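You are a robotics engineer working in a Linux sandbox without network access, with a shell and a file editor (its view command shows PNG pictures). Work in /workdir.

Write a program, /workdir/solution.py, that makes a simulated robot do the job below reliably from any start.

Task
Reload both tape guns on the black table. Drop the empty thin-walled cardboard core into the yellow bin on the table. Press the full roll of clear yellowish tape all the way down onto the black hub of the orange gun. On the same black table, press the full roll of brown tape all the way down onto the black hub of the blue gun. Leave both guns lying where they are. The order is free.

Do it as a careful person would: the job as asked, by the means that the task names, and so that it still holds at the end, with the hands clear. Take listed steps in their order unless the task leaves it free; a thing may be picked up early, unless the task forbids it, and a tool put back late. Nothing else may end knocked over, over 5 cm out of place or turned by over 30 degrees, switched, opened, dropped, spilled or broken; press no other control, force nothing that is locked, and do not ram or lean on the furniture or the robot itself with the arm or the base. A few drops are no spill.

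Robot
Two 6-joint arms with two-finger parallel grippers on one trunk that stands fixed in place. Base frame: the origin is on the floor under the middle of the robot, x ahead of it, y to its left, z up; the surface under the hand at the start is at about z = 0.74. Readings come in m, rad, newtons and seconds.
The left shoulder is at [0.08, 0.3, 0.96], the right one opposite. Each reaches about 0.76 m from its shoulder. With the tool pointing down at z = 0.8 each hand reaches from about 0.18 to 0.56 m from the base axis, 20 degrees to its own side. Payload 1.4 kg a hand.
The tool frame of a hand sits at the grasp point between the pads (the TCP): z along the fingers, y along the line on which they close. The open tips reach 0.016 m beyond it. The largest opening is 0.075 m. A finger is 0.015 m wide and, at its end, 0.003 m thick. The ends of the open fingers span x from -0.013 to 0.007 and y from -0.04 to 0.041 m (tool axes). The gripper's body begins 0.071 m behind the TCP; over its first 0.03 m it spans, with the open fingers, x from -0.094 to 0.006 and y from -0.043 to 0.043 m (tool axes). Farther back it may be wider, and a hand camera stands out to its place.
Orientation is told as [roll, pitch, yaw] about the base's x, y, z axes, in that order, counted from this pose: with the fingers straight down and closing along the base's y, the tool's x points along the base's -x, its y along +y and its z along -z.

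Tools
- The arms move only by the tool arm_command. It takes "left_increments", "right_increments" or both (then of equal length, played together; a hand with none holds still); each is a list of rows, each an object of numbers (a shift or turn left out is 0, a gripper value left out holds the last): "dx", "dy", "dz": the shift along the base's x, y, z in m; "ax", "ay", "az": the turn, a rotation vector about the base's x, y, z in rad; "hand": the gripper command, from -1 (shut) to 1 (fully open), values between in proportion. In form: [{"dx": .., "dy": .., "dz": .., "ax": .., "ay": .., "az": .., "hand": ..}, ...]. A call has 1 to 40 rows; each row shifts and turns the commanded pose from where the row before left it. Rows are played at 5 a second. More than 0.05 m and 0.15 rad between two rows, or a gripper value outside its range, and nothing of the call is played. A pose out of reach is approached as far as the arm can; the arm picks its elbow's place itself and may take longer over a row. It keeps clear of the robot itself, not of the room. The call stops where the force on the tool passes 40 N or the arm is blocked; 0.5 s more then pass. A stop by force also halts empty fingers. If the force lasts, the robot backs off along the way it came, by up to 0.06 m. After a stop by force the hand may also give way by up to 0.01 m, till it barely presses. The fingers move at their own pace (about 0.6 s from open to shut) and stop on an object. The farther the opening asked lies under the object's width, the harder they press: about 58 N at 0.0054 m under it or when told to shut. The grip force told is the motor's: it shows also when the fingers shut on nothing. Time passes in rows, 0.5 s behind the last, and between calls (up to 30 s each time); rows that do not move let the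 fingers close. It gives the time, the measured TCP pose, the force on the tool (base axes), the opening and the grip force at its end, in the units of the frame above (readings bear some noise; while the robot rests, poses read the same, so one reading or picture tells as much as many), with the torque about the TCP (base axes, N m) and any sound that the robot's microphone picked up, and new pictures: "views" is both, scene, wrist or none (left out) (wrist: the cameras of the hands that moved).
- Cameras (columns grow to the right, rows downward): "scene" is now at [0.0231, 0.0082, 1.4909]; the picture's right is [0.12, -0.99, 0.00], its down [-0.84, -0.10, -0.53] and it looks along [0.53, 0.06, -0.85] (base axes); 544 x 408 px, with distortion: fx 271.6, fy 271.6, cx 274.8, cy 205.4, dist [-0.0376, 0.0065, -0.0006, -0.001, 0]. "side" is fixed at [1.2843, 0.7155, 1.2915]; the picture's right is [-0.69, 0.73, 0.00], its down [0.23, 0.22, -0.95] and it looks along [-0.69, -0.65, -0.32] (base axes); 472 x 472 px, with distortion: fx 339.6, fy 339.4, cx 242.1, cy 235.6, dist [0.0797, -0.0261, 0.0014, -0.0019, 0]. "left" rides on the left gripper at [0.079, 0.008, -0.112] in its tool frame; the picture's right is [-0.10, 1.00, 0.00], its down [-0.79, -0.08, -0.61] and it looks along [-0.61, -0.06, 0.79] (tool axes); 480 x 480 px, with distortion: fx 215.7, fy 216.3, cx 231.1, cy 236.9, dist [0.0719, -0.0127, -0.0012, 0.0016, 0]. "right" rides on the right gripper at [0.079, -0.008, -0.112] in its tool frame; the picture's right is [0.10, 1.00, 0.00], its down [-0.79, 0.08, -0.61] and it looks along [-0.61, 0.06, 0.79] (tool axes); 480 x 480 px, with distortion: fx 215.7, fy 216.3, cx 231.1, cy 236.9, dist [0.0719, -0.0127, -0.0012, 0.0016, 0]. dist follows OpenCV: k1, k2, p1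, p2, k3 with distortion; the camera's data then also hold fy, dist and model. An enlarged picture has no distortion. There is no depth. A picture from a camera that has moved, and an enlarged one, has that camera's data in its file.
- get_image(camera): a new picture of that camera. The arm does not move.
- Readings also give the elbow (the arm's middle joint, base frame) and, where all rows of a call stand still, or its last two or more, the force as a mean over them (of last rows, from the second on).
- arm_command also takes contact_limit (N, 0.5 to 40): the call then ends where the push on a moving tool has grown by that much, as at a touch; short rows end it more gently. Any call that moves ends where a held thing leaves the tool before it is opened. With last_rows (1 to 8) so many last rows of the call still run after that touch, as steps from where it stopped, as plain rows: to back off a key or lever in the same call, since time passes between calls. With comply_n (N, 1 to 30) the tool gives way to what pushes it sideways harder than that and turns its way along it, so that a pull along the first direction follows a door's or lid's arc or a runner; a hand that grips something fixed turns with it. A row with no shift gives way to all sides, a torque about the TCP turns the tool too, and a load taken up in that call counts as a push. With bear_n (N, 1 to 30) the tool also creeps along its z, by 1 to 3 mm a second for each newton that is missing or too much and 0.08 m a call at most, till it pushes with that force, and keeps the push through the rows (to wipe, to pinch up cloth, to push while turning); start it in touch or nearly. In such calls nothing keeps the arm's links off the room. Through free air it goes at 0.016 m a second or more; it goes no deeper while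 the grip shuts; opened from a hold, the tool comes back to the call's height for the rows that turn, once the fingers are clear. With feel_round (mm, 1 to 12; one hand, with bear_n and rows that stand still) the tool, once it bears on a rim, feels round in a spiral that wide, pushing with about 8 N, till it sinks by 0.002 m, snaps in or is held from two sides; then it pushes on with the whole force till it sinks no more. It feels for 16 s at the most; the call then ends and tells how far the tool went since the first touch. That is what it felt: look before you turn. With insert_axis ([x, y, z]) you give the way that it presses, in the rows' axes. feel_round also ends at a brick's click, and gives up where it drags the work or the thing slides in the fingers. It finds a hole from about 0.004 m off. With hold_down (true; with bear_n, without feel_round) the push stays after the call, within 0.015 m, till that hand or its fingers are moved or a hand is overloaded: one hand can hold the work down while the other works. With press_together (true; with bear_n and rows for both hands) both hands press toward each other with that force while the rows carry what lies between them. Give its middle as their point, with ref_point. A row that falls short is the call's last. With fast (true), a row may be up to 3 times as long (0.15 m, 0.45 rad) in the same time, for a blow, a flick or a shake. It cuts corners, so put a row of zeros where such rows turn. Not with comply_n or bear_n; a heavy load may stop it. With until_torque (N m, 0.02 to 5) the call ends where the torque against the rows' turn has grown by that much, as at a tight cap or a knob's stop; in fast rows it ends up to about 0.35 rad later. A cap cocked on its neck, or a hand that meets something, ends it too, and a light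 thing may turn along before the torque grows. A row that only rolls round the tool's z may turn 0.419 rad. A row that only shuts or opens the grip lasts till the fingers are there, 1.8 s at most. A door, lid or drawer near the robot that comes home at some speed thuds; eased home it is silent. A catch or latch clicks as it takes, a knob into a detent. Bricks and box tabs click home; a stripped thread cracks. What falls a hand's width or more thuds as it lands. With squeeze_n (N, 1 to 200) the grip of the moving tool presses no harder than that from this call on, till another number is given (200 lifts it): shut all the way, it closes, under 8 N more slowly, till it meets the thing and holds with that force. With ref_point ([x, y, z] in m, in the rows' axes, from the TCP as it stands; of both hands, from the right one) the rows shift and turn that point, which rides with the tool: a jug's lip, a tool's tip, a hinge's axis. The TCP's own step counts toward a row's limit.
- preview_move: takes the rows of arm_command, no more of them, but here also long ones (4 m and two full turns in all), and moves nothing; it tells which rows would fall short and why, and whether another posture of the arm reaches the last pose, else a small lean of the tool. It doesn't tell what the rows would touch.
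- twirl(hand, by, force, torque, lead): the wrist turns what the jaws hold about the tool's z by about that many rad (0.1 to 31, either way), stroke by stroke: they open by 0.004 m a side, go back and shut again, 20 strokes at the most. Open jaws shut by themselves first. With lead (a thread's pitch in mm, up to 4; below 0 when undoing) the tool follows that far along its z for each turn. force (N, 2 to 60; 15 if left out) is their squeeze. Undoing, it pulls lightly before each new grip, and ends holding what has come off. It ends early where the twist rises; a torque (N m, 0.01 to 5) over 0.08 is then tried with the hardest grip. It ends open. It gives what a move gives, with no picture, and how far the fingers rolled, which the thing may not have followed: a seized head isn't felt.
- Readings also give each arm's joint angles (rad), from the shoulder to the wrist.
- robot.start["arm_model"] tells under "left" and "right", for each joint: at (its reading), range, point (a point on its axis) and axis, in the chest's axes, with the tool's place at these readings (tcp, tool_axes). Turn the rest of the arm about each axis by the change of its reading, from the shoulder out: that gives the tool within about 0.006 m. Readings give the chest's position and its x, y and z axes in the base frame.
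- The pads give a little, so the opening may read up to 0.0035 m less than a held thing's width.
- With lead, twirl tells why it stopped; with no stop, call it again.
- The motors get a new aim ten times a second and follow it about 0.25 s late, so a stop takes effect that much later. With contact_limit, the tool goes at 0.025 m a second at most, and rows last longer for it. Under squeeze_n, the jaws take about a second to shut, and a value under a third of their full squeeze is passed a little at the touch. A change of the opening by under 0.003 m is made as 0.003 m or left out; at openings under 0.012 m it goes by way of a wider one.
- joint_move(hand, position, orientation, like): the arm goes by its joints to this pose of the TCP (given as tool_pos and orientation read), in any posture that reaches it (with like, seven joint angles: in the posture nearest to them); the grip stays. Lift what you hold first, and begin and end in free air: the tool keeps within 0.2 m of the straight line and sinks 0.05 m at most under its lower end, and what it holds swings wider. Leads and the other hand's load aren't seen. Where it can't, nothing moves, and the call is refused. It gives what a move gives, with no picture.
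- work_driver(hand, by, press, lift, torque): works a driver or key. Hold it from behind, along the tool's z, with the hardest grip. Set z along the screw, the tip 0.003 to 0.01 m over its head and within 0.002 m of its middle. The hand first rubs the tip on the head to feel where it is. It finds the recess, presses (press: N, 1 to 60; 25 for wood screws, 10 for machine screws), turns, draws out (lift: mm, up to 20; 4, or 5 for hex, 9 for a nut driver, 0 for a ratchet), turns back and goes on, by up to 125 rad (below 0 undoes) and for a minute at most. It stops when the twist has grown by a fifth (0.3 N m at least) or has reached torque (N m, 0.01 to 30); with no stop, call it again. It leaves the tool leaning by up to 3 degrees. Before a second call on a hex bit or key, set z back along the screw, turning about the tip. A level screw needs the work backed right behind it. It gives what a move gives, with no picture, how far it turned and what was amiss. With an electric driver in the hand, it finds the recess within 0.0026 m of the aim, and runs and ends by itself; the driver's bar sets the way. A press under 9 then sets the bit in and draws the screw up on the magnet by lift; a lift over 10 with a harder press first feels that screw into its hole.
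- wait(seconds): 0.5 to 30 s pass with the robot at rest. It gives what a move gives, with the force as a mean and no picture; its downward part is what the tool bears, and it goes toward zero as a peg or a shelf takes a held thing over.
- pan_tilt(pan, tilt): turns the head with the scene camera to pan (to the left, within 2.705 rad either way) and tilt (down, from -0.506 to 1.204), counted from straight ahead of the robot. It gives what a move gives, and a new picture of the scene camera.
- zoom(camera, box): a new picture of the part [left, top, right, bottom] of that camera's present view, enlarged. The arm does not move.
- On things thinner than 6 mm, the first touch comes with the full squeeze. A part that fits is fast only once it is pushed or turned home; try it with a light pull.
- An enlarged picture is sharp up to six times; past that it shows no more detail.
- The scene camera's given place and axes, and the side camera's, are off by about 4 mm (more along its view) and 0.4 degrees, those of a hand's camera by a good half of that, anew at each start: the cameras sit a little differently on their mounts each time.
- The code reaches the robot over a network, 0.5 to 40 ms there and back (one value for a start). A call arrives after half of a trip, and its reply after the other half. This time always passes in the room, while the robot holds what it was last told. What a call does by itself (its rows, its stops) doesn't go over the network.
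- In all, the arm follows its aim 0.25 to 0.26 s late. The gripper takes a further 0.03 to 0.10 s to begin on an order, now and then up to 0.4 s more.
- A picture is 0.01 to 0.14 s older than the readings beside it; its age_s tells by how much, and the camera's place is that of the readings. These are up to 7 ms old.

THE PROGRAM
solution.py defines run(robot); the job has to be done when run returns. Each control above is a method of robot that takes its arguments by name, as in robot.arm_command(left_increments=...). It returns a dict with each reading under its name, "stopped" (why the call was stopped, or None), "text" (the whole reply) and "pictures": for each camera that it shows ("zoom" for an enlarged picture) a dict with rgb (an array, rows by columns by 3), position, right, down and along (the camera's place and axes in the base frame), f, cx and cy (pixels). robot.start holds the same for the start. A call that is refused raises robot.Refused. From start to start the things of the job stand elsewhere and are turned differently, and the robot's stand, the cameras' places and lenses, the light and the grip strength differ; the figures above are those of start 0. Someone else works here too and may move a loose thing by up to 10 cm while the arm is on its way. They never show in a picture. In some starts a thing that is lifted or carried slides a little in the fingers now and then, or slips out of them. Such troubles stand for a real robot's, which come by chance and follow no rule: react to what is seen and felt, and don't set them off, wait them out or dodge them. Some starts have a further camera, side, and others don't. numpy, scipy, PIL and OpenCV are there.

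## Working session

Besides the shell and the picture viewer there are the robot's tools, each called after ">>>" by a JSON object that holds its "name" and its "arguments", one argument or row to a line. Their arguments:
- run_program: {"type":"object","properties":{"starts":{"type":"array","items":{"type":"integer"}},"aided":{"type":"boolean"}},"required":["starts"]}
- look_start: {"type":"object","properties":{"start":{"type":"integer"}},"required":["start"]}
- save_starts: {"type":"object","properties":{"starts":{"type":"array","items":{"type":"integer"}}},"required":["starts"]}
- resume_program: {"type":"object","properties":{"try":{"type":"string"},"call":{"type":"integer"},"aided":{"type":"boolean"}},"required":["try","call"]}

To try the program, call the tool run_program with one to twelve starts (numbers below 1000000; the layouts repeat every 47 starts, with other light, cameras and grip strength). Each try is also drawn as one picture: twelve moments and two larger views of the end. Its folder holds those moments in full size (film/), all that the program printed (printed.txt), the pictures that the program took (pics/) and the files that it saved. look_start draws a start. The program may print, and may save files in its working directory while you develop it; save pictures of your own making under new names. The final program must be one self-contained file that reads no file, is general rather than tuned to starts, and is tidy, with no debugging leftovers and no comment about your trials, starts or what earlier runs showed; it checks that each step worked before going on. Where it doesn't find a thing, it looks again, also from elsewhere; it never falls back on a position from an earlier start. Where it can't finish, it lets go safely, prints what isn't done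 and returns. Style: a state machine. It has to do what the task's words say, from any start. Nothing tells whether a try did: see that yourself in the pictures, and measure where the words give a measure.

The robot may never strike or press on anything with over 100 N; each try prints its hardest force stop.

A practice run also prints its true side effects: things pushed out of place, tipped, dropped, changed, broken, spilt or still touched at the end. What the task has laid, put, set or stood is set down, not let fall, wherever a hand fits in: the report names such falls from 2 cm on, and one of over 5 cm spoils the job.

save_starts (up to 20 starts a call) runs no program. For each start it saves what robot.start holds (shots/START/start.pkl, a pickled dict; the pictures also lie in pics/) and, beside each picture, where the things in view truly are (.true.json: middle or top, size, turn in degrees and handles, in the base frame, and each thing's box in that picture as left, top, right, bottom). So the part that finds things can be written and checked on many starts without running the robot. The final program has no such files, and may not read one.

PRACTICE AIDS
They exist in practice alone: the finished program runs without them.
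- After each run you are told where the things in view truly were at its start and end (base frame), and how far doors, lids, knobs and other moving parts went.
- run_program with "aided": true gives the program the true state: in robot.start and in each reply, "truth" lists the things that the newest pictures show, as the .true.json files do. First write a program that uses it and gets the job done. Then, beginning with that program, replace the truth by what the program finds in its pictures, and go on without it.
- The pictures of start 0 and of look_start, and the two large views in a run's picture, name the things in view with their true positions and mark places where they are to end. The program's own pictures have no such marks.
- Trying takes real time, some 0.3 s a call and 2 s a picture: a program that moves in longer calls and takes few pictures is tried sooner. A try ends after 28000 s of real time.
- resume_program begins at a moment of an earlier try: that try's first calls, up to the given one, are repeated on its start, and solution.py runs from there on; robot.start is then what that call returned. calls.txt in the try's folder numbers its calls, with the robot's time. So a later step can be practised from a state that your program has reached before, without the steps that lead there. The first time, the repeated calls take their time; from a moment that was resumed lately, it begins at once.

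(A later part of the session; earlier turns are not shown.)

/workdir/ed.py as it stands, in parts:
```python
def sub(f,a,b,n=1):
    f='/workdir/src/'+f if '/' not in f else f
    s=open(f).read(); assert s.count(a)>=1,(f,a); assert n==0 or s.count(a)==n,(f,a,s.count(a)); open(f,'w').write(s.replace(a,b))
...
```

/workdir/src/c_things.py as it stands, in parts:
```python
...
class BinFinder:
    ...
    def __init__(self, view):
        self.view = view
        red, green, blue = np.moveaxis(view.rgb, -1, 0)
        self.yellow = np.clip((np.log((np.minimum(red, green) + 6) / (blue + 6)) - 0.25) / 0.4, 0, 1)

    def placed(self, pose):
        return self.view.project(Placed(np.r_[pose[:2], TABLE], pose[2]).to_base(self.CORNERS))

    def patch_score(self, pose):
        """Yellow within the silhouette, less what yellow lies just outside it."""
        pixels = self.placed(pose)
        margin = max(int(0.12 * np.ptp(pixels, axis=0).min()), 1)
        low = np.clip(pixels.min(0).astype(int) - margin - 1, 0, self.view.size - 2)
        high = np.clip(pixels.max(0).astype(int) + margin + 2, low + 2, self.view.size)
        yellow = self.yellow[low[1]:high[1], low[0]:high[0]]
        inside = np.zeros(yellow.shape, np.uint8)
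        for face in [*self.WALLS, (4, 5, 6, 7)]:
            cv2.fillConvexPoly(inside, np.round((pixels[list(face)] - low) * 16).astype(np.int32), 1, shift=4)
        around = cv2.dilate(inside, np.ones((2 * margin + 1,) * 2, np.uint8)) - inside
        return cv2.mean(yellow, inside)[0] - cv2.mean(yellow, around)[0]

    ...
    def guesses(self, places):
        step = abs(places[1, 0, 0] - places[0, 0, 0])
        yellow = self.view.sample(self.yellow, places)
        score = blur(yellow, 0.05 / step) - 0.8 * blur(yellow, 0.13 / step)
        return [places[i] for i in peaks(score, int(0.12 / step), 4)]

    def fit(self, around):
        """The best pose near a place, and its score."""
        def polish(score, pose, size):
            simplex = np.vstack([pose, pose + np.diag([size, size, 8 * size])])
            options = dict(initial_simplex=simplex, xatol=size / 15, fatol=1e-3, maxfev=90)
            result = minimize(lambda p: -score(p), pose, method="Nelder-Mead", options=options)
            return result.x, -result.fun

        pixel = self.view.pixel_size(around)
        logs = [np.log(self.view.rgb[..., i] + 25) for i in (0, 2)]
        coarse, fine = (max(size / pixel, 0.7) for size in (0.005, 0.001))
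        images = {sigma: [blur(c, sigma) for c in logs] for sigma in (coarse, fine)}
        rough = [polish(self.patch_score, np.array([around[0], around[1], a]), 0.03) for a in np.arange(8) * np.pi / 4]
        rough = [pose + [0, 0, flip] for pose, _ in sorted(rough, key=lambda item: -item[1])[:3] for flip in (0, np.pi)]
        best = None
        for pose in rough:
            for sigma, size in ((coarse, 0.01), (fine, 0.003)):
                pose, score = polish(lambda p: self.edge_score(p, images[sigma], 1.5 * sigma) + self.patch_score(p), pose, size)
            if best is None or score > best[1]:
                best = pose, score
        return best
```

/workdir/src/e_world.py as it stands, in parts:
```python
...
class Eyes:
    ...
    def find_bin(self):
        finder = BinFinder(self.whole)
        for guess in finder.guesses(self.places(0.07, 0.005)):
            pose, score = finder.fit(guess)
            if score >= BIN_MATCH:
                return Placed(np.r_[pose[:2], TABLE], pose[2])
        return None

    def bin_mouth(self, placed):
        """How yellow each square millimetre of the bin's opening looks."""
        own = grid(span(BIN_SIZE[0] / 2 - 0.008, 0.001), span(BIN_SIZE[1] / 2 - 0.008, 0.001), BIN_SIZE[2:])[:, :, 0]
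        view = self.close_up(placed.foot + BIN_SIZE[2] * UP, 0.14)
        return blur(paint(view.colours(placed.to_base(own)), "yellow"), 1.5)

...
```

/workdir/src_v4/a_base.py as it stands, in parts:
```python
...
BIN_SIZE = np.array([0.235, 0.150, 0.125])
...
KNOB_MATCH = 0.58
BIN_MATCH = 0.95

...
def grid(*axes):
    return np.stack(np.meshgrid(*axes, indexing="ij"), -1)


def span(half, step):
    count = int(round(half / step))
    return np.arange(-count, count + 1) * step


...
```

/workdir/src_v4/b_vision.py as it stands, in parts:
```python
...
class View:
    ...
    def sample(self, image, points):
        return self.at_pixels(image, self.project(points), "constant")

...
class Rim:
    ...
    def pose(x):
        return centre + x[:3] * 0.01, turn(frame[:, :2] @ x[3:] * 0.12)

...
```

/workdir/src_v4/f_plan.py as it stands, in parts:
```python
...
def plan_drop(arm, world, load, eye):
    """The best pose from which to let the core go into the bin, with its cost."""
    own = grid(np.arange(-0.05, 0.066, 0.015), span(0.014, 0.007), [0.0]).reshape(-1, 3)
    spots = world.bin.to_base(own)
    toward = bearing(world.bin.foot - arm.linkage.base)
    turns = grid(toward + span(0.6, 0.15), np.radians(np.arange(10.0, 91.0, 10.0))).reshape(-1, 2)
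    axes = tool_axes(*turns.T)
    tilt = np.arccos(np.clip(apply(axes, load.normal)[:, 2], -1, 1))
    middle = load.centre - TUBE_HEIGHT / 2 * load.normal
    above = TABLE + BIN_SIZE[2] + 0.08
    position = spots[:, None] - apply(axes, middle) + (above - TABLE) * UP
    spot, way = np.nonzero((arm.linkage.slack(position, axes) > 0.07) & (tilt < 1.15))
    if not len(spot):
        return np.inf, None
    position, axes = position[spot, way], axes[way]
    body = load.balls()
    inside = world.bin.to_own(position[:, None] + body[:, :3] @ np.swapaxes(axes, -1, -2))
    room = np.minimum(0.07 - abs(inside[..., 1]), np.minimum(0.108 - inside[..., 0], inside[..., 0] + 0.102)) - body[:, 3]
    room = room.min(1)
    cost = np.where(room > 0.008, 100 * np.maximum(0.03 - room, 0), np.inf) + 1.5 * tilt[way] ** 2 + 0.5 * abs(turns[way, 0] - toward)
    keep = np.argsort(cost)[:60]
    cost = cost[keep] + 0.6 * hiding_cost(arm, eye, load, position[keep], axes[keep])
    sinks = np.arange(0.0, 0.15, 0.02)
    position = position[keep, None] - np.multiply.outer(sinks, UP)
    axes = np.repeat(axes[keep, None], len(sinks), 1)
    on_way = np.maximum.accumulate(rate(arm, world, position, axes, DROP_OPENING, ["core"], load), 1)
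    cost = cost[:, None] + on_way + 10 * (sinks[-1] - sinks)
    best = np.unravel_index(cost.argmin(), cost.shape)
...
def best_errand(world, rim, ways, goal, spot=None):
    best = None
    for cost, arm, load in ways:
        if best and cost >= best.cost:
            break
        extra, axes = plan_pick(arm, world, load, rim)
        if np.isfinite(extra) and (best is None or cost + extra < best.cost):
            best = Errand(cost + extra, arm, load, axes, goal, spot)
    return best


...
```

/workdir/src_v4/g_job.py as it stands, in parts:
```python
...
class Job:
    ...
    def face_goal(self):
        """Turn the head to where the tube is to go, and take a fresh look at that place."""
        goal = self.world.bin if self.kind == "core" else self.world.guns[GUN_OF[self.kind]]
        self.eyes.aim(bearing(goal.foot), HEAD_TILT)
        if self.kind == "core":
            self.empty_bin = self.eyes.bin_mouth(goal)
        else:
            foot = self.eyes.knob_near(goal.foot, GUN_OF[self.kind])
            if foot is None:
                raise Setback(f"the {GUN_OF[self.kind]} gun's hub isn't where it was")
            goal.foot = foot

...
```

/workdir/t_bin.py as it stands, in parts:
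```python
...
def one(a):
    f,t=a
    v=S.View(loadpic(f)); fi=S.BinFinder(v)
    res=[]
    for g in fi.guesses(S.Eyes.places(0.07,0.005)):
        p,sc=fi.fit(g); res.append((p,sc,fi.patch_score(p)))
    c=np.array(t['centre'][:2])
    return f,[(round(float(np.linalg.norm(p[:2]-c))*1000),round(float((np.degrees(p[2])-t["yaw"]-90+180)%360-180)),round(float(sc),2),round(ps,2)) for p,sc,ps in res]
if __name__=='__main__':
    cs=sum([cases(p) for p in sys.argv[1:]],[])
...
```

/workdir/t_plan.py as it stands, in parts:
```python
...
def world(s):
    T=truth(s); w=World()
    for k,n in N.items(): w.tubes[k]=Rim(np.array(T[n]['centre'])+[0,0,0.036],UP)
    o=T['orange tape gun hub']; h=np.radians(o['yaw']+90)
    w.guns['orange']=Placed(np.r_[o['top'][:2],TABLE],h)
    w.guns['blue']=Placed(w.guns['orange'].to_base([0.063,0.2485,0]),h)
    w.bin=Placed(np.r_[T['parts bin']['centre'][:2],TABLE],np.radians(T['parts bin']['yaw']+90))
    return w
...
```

```bash
cd /workdir; cat > /tmp/e.py <<'E'
import sys; sys.path.insert(0,'/workdir')
from ed import *
sub('c_things.py',"""        self.yellow = np.clip((np.log((np.minimum(red, green) + 6) / (blue + 6)) - 0.25) / 0.4, 0, 1)
""","""        self.yellow = np.clip((np.log((np.minimum(red, green) + 6) / (blue + 6)) - 0.25) / 0.4, 0, 1)
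        self.vivid = np.clip((np.minimum(red, green) - blue) / 100, 0, 1)
""")
sub('c_things.py',"yellow = self.view.sample(self.yellow, places)","yellow = self.view.sample(self.vivid, places)")
sub('c_things.py',"def patch_score(self, pose):","def patch_score(self, pose, yellow):")
sub('c_things.py',"yellow = self.yellow[low","yellow = yellow[low")
sub('c_things.py',"polish(self.patch_score, np","polish(lambda p: self.patch_score(p, self.yellow), np")
sub('c_things.py',"+ self.patch_score(p), pose","+ self.patch_score(p, self.yellow), pose")
E
python3 /tmp/e.py; python3 build.py dev_tail.py; sed -i 's/fi.patch_score(p)))/fi.patch_score(p,fi.vivid)))/; s/^if __name__/np.set_printoptions(precision=2)\nif __name__/' t_bin.py; export OMP_NUM_THREADS=1 OPENBLAS_NUM_THREADS=1; python3 t_bin.py '014_*' '015_*' shots
```

```text
runs/014_start9/pics/183_scene [(5, -179, 1.74, 0.36), (605, -8, 0.58, 0.19), (621, 177, 1.34, 0.22), (922, 1, 0.71, 0.07)]
runs/015_start29/pics/004_scene [(6, 178, 1.75, 0.56), (754, -152, 0.52, 0.3), (735, 20, 0.67, 0.11), (797, 19, 1.19, 0.29)]
shots/1/pics/000_scene [(68, 94, 1.58, 0.59), (732, 119, 1.23, -0.04), (597, -88, 0.96, 0.13), (959, 30, 0.58, 0.09)]
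shots/2/pics/000_scene [(26, 0, 1.48, 0.37), (556, 164, 0.95, 0.13), (822, -92, 0.72, 0.04), (719, 78, 0.48, 0.13)]
shots/3/pics/000_scene [(26, 2, 1.62, 0.47), (787, 7, 1.0, 0.06), (873, 106, 0.69, 0.04), (1350, 44, 1.42, 0.01)]
shots/4/pics/000_scene [(66, -94, 1.5, 0.43), (794, -73, 1.02, 0.07), (924, -180, 0.56, 0.08), (867, 10, 0.6, 0.05)]
shots/5/pics/000_scene [(17, 179, 1.59, 0.47), (599, 14, 0.84, 0.15), (740, -3, 0.25, 0.19), (838, -150, 0.61, 0.04)]
shots/6/pics/000_scene [(38, -16, 1.4, 0.48), (768, 94, 1.07, 0.04), (1267, -65, 1.45, 0.0), (907, -101, 0.59, 0.09)]
shots/7/pics/000_scene [(48, 29, 1.04, 0.26), (694, 68, 1.2, 0.06), (628, -158, 0.98, 0.12), (871, -25, 0.71, 0.07)]
shots/9/pics/000_scene [(68, 80, 1.47, 0.39), (609, -138, 0.49, 0.32), (926, -179, 0.67, 0.07), (1265, -44, 1.33, -0.01)]
shots/11/pics/000_scene [(241, 133, 0.69, 0.05), (632, 66, 0.59, 0.01), (438, -101, 0.95, 0.06), (177, 140, 0.58, 0.01)]
shots/12/pics/000_scene [(77, 78, 1.32, 0.38), (722, 108, 1.13, 0.04), (620, -114, 0.98, 0.11), (1315, 43, 1.1, 0.05)]
shots/14/pics/000_scene [(286, -64, 0.73, 0.13), (641, 90, 0.67, 0.05), (101, 114, 0.62, 0.05), (367, -143, 0.9, 0.04)]
shots/16/pics/000_scene [(84, 128, 1.28, 0.34), (763, 171, 1.1, 0.08), (763, 172, 1.1, 0.08), (820, 83, 0.67, 0.05)]
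shots/18/pics/000_scene [(75, -98, 1.11, 0.18), (692, 22, 1.11, 0.05), (1012, -173, 0.54, 0.08), (931, -152, 0.66, 0.06)]
shots/25/pics/000_scene [(65, 73, 1.36, 0.37), (634, 39, 0.53, 0.38), (854, -19, 0.55, 0.06), (970, 176, 0.53, 0.07)]
shots/26/pics/000_scene [(113, -93, 0.86, 0.2), (108, -78, 0.85, 0.1), (676, 133, 1.09, 0.11), (648, 125, 0.86, 0.09)]
shots/27/pics/000_scene [(53, 159, 0.83, 0.08), (596, 176, 0.63, 0.27), (499, -102, 0.94, 0.07), (439, -73, 0.9, 0.01)]
shots/29/pics/000_scene [(6, 178, 1.74, 0.58), (935, -57, 1.07, 0.0), (746, 19, 0.69, 0.11), (671, -140, 0.71, 0.05)]
shots/32/pics/000_scene [(69, -24, 1.3, 0.36), (753, -178, 1.15, -0.0), (74, -37, 1.23, 0.33), (672, 174, 0.78, 0.13)]
shots/34/pics/000_scene [(60, -97, 1.57, 0.39), (733, -8, 1.12, 0.06), (1016, -170, 0.67, 0.07), (1012, -169, 0.68, 0.07)]
shots/36/pics/000_scene [(720, 130, 1.16, 0.12), (33, -92, 0.93, 0.1), (511, 109, 0.96, 0.05), (533, -104, 0.98, 0.09)]
shots/39/pics/000_scene [(61, 66, 1.05, 0.16), (652, -69, 1.05, 0.05), (540, -163, 0.93, 0.07), (939, 26, 0.7, 0.07)]
shots/44/pics/000_scene [(12, 63, 0.99, 0.26), (104, 143, 0.86, 0.08), (508, 134, 0.57, 0.37), (587, 135, 0.99, 0.09)]
shots/45/pics/000_scene [(86, -70, 1.13, 0.29), (722, 65, 0.94, 0.12), (618, 156, 0.66, 0.12), (881, -109, 0.61, 0.04)]
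shots/46/pics/000_scene [(86, 147, 0.94, 0.13), (712, -171, 1.19, 0.08), (588, -116, 0.93, 0.1), (957, 95, 0.58, 0.08)]
true n 84 of 91 score [0.93 1.46 1.72 1.89] patch [0.1  0.34 0.48 0.64] edge [0.73 1.05 1.24 1.38]
false score [0.71 1.3  1.58] patch [0.11 0.3  0.59] edge [0.64 1.09 1.48]
```

```bash
cd /workdir; cat > /tmp/e.py <<'E'
import sys; sys.path.insert(0,'/workdir')
from ed import *
sub('c_things.py',"""                best = pose, score
        return best
""","""                best = pose, score
        return best[0], best[1] + self.patch_score(best[0], self.vivid)
""")
sub('a_base.py',"BIN_MATCH = 0.95","BIN_MATCH = 1.7")
sub('f_plan.py',"own = grid(np.arange(-0.05, 0.066, 0.015), span","own = grid(span(0.06, 0.015), span")
sub('f_plan.py',"""    room = np.minimum(0.07 - abs(inside[..., 1]), np.minimum(0.108 - inside[..., 0], inside[..., 0] + 0.102)) - body[:, 3]
    room = room.min(1)
""","""    room = ((BIN_SIZE[:2] / 2 - [0.012, 0.005] - abs(inside[..., :2])).min(-1) - body[:, 3]).min(1)
""")
sub('g_job.py',"""            self.empty_bin = self.eyes.bin_mouth(goal)
""","""            self.world.bin = self.eyes.find_bin() or goal
            self.empty_bin = self.eyes.bin_mouth(self.world.bin)
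""")
E
python3 /tmp/e.py; python3 build.py dev_tail.py; ./lg.sh 015_start28 270 400 200
```

```text
138 l n5 t173.5 pos[0.4934, 0.3252, 0.8487] gap 0.0211 F[-5.3, 0.0, -6.4]
   TRUE brown [0.495, 0.277, 0.824] t1 yNone
load [ -4.8 -46.3  -6.3] [-24.5   0.9 -51.8] depth 24.534 0.61
===== ALIGN brown
way 58.283 z 0.87 0.945 0.96 0.96 0.945
140 l n13 t176.9 pos[0.5593, 0.171, 0.9335] gap 0.0206 F[0.6, 0.2, -1.7]
   TRUE brown [0.554, 0.124, 0.907] t0 yNone
new paint blue 0 625
load [ -4.6 -46.1  -6.7] [-22.4   2.5 -52.7] depth 23.333 0.664
align [ -5.7   3.1 130.1] [-0.4 -0.1] 0.726
144 l n2 t178.3 pos[0.5666, 0.1683, 0.9271] gap 0.0206 F[-7.4, 1.5, -5.7]
   TRUE brown [0.562, 0.122, 0.9] t0 yNone
align [  1.    0.9 124.1] [-0.2 -0.2] 0.758
146 l n3 t179.5 pos[0.5645, 0.1687, 0.907] gap 0.0206 F[13.5, -3.4, -1.2]
   TRUE brown [0.559, 0.122, 0.879] t1 yNone
align [ -2.    2.1 103.2] [ 0.8 -0.6] 0.798
148 l n2 t180.5 pos[0.566, 0.168, 0.8986] gap 0.0206 F[6.8, -1.8, -2.3]
   TRUE brown [0.561, 0.122, 0.871] t1 yNone
align [-0.1  1.2 95.2] [ 0.3 -0.4] 0.812
150 l n2 t181.5 pos[0.5636, 0.1685, 0.8826] gap 0.0206 F[-0.6, 0.5, -3.2]
   TRUE brown [0.558, 0.122, 0.855] t0 yNone
align [-3.   1.5 79.7] [ 0.3 -0.2] 0.798
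152 l n2 t182.5 pos[0.5668, 0.1668, 0.8904] gap 0.0206 F[-2.6, 1.8, -5.6]
   TRUE brown [0.562, 0.12, 0.863] t0 yNone
align [ 1.3 -0.7 87.2] [-0.4  0.2] 0.785
===== MOUNT brown
154 l n3 t183.7 pos[0.5678, 0.1664, 0.8852] gap 0.0199 F[4.6, -0.9, -3.3]
   TRUE brown [0.564, 0.119, 0.858] t3 yNone
155 l n3 t184.8 pos[0.5677, 0.167, 0.879] gap 0.0199 F[8.9, -1.8, 1.9]
   TRUE brown [0.564, 0.12, 0.852] t3 yNone | Bhub [0.56, 0.12, 0.746] tNone y-90.0
156 l n3 t186.2 pos[0.5671, 0.1664, 0.8781] gap 0.0199 F[-2.9, 0.7, 0.6]
   TRUE brown [0.564, 0.119, 0.852] t4 yNone
157 l n3 t187.3 pos[0.5672, 0.1663, 0.8778] gap 0.0199 F[-2.5, 0.1, 2.2]
158 l n3 t188.4 pos[0.5671, 0.1661, 0.8774] gap 0.0199 F[-4.7, 2.1, 5.2]
159 l n3 t189.5 pos[0.5675, 0.1661, 0.8766] gap 0.0199 F[-9.0, 3.7, 6.3]
160 l n3 t190.6 pos[0.568, 0.1662, 0.8758] gap 0.0199 F[-7.7, 2.1, 8.6]
   TRUE brown [0.564, 0.119, 0.852] t3 yNone
161 l n3 t191.7 pos[0.5694, 0.1667, 0.8744] gap 0.0200 F[-13.3, 4.0, 11.6]
   TRUE brown [0.565, 0.119, 0.851] t3 yNone
mount left 47.901
SETBACK the roll jams on top of the hub
PRINT mount: the roll jams on top of the hub
===== RECOVER brown
162 l n4 t193.1 pos[0.5694, 0.1674, 0.877] gap 0.0200 F[5.7, -1.8, 1.3]
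163 l n2 t194.0 pos[0.5602, 0.1703, 0.8752] gap 0.0200 F[-4.1, 1.9, -4.7]
   TRUE brown [0.555, 0.122, 0.849] t2 yNone
164 l n3 t195.1 pos[0.569, 0.1686, 0.8915] gap 0.0200 F[-2.7, 0.4, -3.6]
   TRUE brown [0.564, 0.121, 0.865] t2 yNone | Bhub [0.56, 0.12, 0.747] tNone y-90.0
165 l n4 t196.4 pos[0.5703, 0.1671, 0.9311] gap 0.0200 F[-5.9, 1.1, -3.8]
   TRUE brown [0.566, 0.12, 0.905] t3 yNone
===== STAND brown
way 54.885 z 0.942 0.957 0.957 0.941 0.851
166 l n14 t199.8 pos[0.4887, 0.3259, 0.8467] gap 0.0200 F[0.3, -0.3, -1.6]
   TRUE brown [0.491, 0.279, 0.819] t1 yNone
167 l n3 t200.9 pos[0.4941, 0.3242, 0.8464] gap 0.0200 F[-5.2, -0.2, -3.9]
   TRUE brown [0.497, 0.277, 0.819] t0 yNone
168 l n3 t202.1 pos[0.5003, 0.3245, 0.8407] gap 0.0200 F[-0.9, 0.3, -1.4]
   TRUE brown [0.504, 0.277, 0.814] t1 yNone
169 l n3 t203.2 pos[0.4943, 0.3241, 0.8305] gap 0.0200 F[0.4, 0.0, -1.5]
   TRUE brown [0.497, 0.277, 0.804] t0 yNone
170 l n3 t204.3 pos[0.4927, 0.3236, 0.8195] gap 0.0200 F[-0.4, 0.3, -1.7]
   TRUE brown [0.495, 0.277, 0.793] t0 yNone
171 l n3 t205.4 pos[0.4965, 0.3248, 0.8121] gap 0.0200 F[-0.8, -0.2, -1.3]
   TRUE brown [0.5, 0.277, 0.785] t0 yNone
172 l n3 t206.5 pos[0.4936, 0.3242, 0.8026] gap 0.0200 F[2.6, -0.2, 1.7]
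   TRUE brown [0.497, 0.277, 0.776] t0 yNone
173 l n3 t207.6 pos[0.4938, 0.3237, 0.8022] gap 0.0200 F[1.9, 0.2, 5.5]
174 l n3 t208.8 pos[0.494, 0.3238, 0.8014] gap 0.0200 F[-3.0, -0.6, 10.9]
175 l n2 t209.7 pos[0.4933, 0.3244, 0.8026] gap 0.0200 F[-0.7, 0.0, 0.7]
176 l n4 t211.2 pos[0.4934, 0.3246, 0.8027] gap 0.0440 F[2.3, 0.1, -0.1]
177 l n2 t212.1 pos[0.4885, 0.3241, 0.8046] gap 0.0440 F[0.8, -0.4, -2.8]
178 l n3 t213.2 pos[0.4936, 0.3238, 0.8233] gap 0.0440 F[2.8, 0.7, -2.2]
179 l n4 t214.5 pos[0.4926, 0.3244, 0.8615] gap 0.0440 F[-0.1, -0.9, -1.5]
===== SURVEY brown
way 126.974 z 0.869 0.989 0.989 0.975 0.975
180 l n22 t219.4 pos[0.0901, 0.5603, 0.974] gap 0.0440 F[1.2, 4.4, 0.9]
181 pan_tilt {'pan': 0.0, 'tilt': 0.95}
world {'core': ([840.5, -363.3, 814.4], (0.3)), 'brown': ([500.8, 278.1, 811.9], (0.1)), 'clear': ([500.8, -121.4, 818.1], (0.1))} {'orange': [500.5, -122.0], 'blue': [564.0, 121.5]} ([0.807, -0.362],
===== CHOOSE brown
187 pan_tilt {'pan': 0.21218285521764077, 'tilt': 0.95}
errand brown left pitch 25 side -1 yaw 0 cost 0.365 hub None
===== APPROACH brown
way 127.015 z 0.974 0.974 0.986 0.986 0.881
189 l n21 t229.6 pos[0.4973, 0.3207, 0.8896] gap 0.0440 F[3.6, 0.5, 2.4]
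bias [-4.9 -0.6 -4.9] [-1.   0.7  0. ] 0.87
191 l n6 t231.5 pos[0.494, 0.3249, 0.8394] gap 0.0440 F[-0.8, -0.8, 2.0]
bias [-0.   1.4  0.1] [-1.1  0.6  0. ] 0.789
193 l n5 t233.2 pos[0.4919, 0.3241, 0.8011] gap 0.0440 F[0.4, -0.5, 2.2]
bias [ 0.2  0.  -0.1] [-1.2  0.7  0. ] 0.632
miss [ 1.   1.  -0.3] [ 0.1  3.5 -7.6  0.3  9.  -2.1]
===== GRASP brown
195 l n4 t235.2 pos[0.4914, 0.3247, 0.8003] gap 0.0206 F[-0.6, -0.4, 2.7]
   TRUE brown [0.493, 0.276, 0.777] t1 yNone
196 l n2 t236.1 pos[0.4909, 0.3245, 0.8008] gap 0.0206 F[0.2, -0.3, -2.7]
   TRUE brown [0.492, 0.276, 0.777] t1 yNone
197 l n3 t237.2 pos[0.4772, 0.3235, 0.8047] gap 0.0206 F[-0.8, 0.5, -6.7]
   TRUE brown [0.477, 0.276, 0.78] t4 yNone
198 l n5 t238.5 pos[0.504, 0.3263, 0.8661] gap 0.0000 F[0.5, -1.0, -1.8] !! stopped in row 5 (left hand): the held thing left the tool; the commanded pose is now the measured one []
   TRUE brown [0.493, 0.276, 0.776] t0 yNone
SETBACK the left arm stopped: stopped in row 5 (left hand): the held thing left the tool; the commanded pose is now the measured one
PRINT grasp: the left arm stopped: stopped in row 5 (left hand): the held thing left the tool; the commanded pose is now the measured one
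===== RECOVER brown
199 l n2 t239.4 pos[0.5039, 0.3264, 0.8658] gap 0.0000 F[0.3, 0.1, -0.9]
200 l n4 t241.1 pos[0.5039, 0.3261, 0.8658] gap 0.0436 F[-0.1, 0.1, -0.9]
201 l n2 t242.1 pos[0.4997, 0.3254, 0.8666] gap 0.0436 F[0.4, 0.3, -3.0]
202 l n3 t243.2 pos[0.5049, 0.3269, 0.8864] gap 0.0436 F[0.3, -0.2, -2.6]
```

```bash
cd /workdir; cat > /tmp/e.py <<'E'
import sys; sys.path.insert(0,'/workdir')
from ed import *
sub('f_plan.py',"""    best = None
    for i, j in sorted(np.ndindex(len(here), len(there)), key=lambda steps: 3 * steps[0] + 2 * steps[1]):
""","""    heights = grid(*(linkage.pose(steps)[0][:, 2] for steps in (here, there)))
    effort = 4 * heights.max(-1) + heights.sum(-1)
    best = None
    for i, j in sorted(np.ndindex(effort.shape), key=effort.__getitem__):
""")
E
python3 /tmp/e.py; python3 build.py dev_tail.py; grep -h '# way' runs/015_start2[0-4]/log.txt | head -40; cat t_plan.py | head -50
```

```text
      # way 126.897 z 0.888 0.963 0.975 0.975 0.975
      # way 127.208 z 0.884 0.959 0.975 0.975 0.975
      # way 128.38 z 0.974 0.974 0.989 0.989 0.884
      # way 68.131 z 0.861 0.951 1.026 1.026 0.966
      # way 68.106 z 0.983 1.013 1.013 0.99 0.975
      # way 128.136 z 0.977 0.977 0.986 0.986 0.881
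      # way 52.987 z 0.872 0.872 1.006 1.006 0.946
      # way 127.208 z 0.894 0.984 0.984 0.975 0.975
      # way 126.819 z 0.973 0.973 0.986 0.986 0.911
      # way 126.897 z 0.9 0.99 0.99 0.975 0.975
      # way 110.04 z 0.975 0.975 0.985 0.985 0.88
      # way 54.759 z 0.856 0.916 0.975 0.975 0.945
      # way 125.001 z 0.888 0.978 0.978 0.975 0.975
      # way 127.456 z 0.977 0.977 0.986 0.986 0.911
      # way 126.897 z 0.898 0.988 0.988 0.975 0.975
      # way 127.052 z 0.885 0.975 0.978 0.975 0.975
      # way 127.052 z 0.884 0.959 0.975 0.975 0.975
      # way 94.512 z 0.975 0.975 0.99 0.99 0.885
      # way 66.939 z 0.858 0.993 1.031 0.988 0.973
      # way 82.099 z 0.984 0.984 0.99 0.99 0.975
      # way 126.514 z 0.973 0.973 0.986 0.986 0.881
      # way 57.167 z 0.865 0.895 0.975 0.975 0.945
      # way 127.052 z 0.891 0.981 0.988 0.975 0.975
      # way 126.468 z 0.973 0.973 0.986 0.986 0.911
      # way 127.052 z 0.911 0.986 0.986 0.975 0.975
      # way 120.636 z 0.976 0.976 0.984 0.984 0.879
      # way 53.145 z 0.863 0.923 0.96 0.959 0.944
      # way 127.052 z 0.903 0.978 0.978 0.975 0.975
      # way 126.512 z 0.975 0.975 0.987 0.987 0.912
      # way 127.052 z 0.907 0.982 0.982 0.975 0.975
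      # way 127.13 z 0.888 0.963 0.975 0.975 0.975
      # way 126.974 z 0.886 0.961 0.975 0.975 0.975
      # way 87.558 z 0.972 0.972 0.974 0.974 0.884
      # way 38.824 z 0.848 0.968 1.005 0.968 0.968
      # way 17.618 z 0.949 0.949 0.975 0.975 0.975
      # way 127.336 z 0.977 0.977 0.985 0.985 0.88
      # way 51.183 z 0.859 0.859 1.034 1.034 0.944
      # way 126.974 z 0.89 0.98 0.98 0.975 0.975
      # way 127.969 z 0.976 0.976 0.986 0.986 0.911
      # way 125.895 z 0.902 0.978 0.978 0.975 0.975
from solution import *
from dev import truth
from builtins import print
import pickle,time,sys
np.set_printoptions(suppress=True,linewidth=200,precision=3)
class R: pass
N={'core':'empty tape core','clear':'clear tape roll','brown':'brown tape stock roll'}
def world(s):
    T=truth(s); w=World()
    for k,n in N.items(): w.tubes[k]=Rim(np.array(T[n]['centre'])+[0,0,0.036],UP)
    o=T['orange tape gun hub']; h=np.radians(o['yaw']+90)
    w.guns['orange']=Placed(np.r_[o['top'][:2],TABLE],h)
    w.guns['blue']=Placed(w.guns['orange'].to_base([0.063,0.2485,0]),h)
    w.bin=Placed(np.r_[T['parts bin']['centre'][:2],TABLE],np.radians(T['parts bin']['yaw']+90))
    return w
def setup(s):
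    r=R(); r.start=pickle.load(open(f'shots/{s}/start.pkl','rb')); L=Link(r)
    return [Arm(L,'left'),Arm(L,'right')],world(s)
if __name__=='__main__':
  for s in map(int,sys.argv[1:]):
    arms,w=setup(s)
    line='%2d'%s
    for k in N:
        t=time.time(); e=plan_errand(arms,w,k,np.array([0.023,0,1.49]),True)
        if e is None: line+=' | %s NONE'%k; continue
        line+=' | %s %s p%2.0f s%+d c%.1f %s'%(k,e.arm.name[0],np.degrees(np.arctan2(-e.load.normal[0], -e.load.normal[2])),np.sign(e.load.centre[1]),e.cost,'' if e.spot is None else e.spot)
        if k=='core':
            c,(p,Q,sink)=plan_drop(e.arm,w,e.load,np.array([0.023,0,1.49])); del w.tubes['core']; line+=' pitch%.0f sink%.2f'%(np.degrees(np.arccos(-Q[2,2])),sink)
        else:
            seat=Rim(w.guns[GUN_OF[k]].foot+0.078*UP,UP); line+=' pr%.1f'%min(plan_press(a,w,k,seat)[0] for a in arms)
        line+=' %.0fs'%(time.time()-t) if time.time()-t>2 else ''
    print(line)
```

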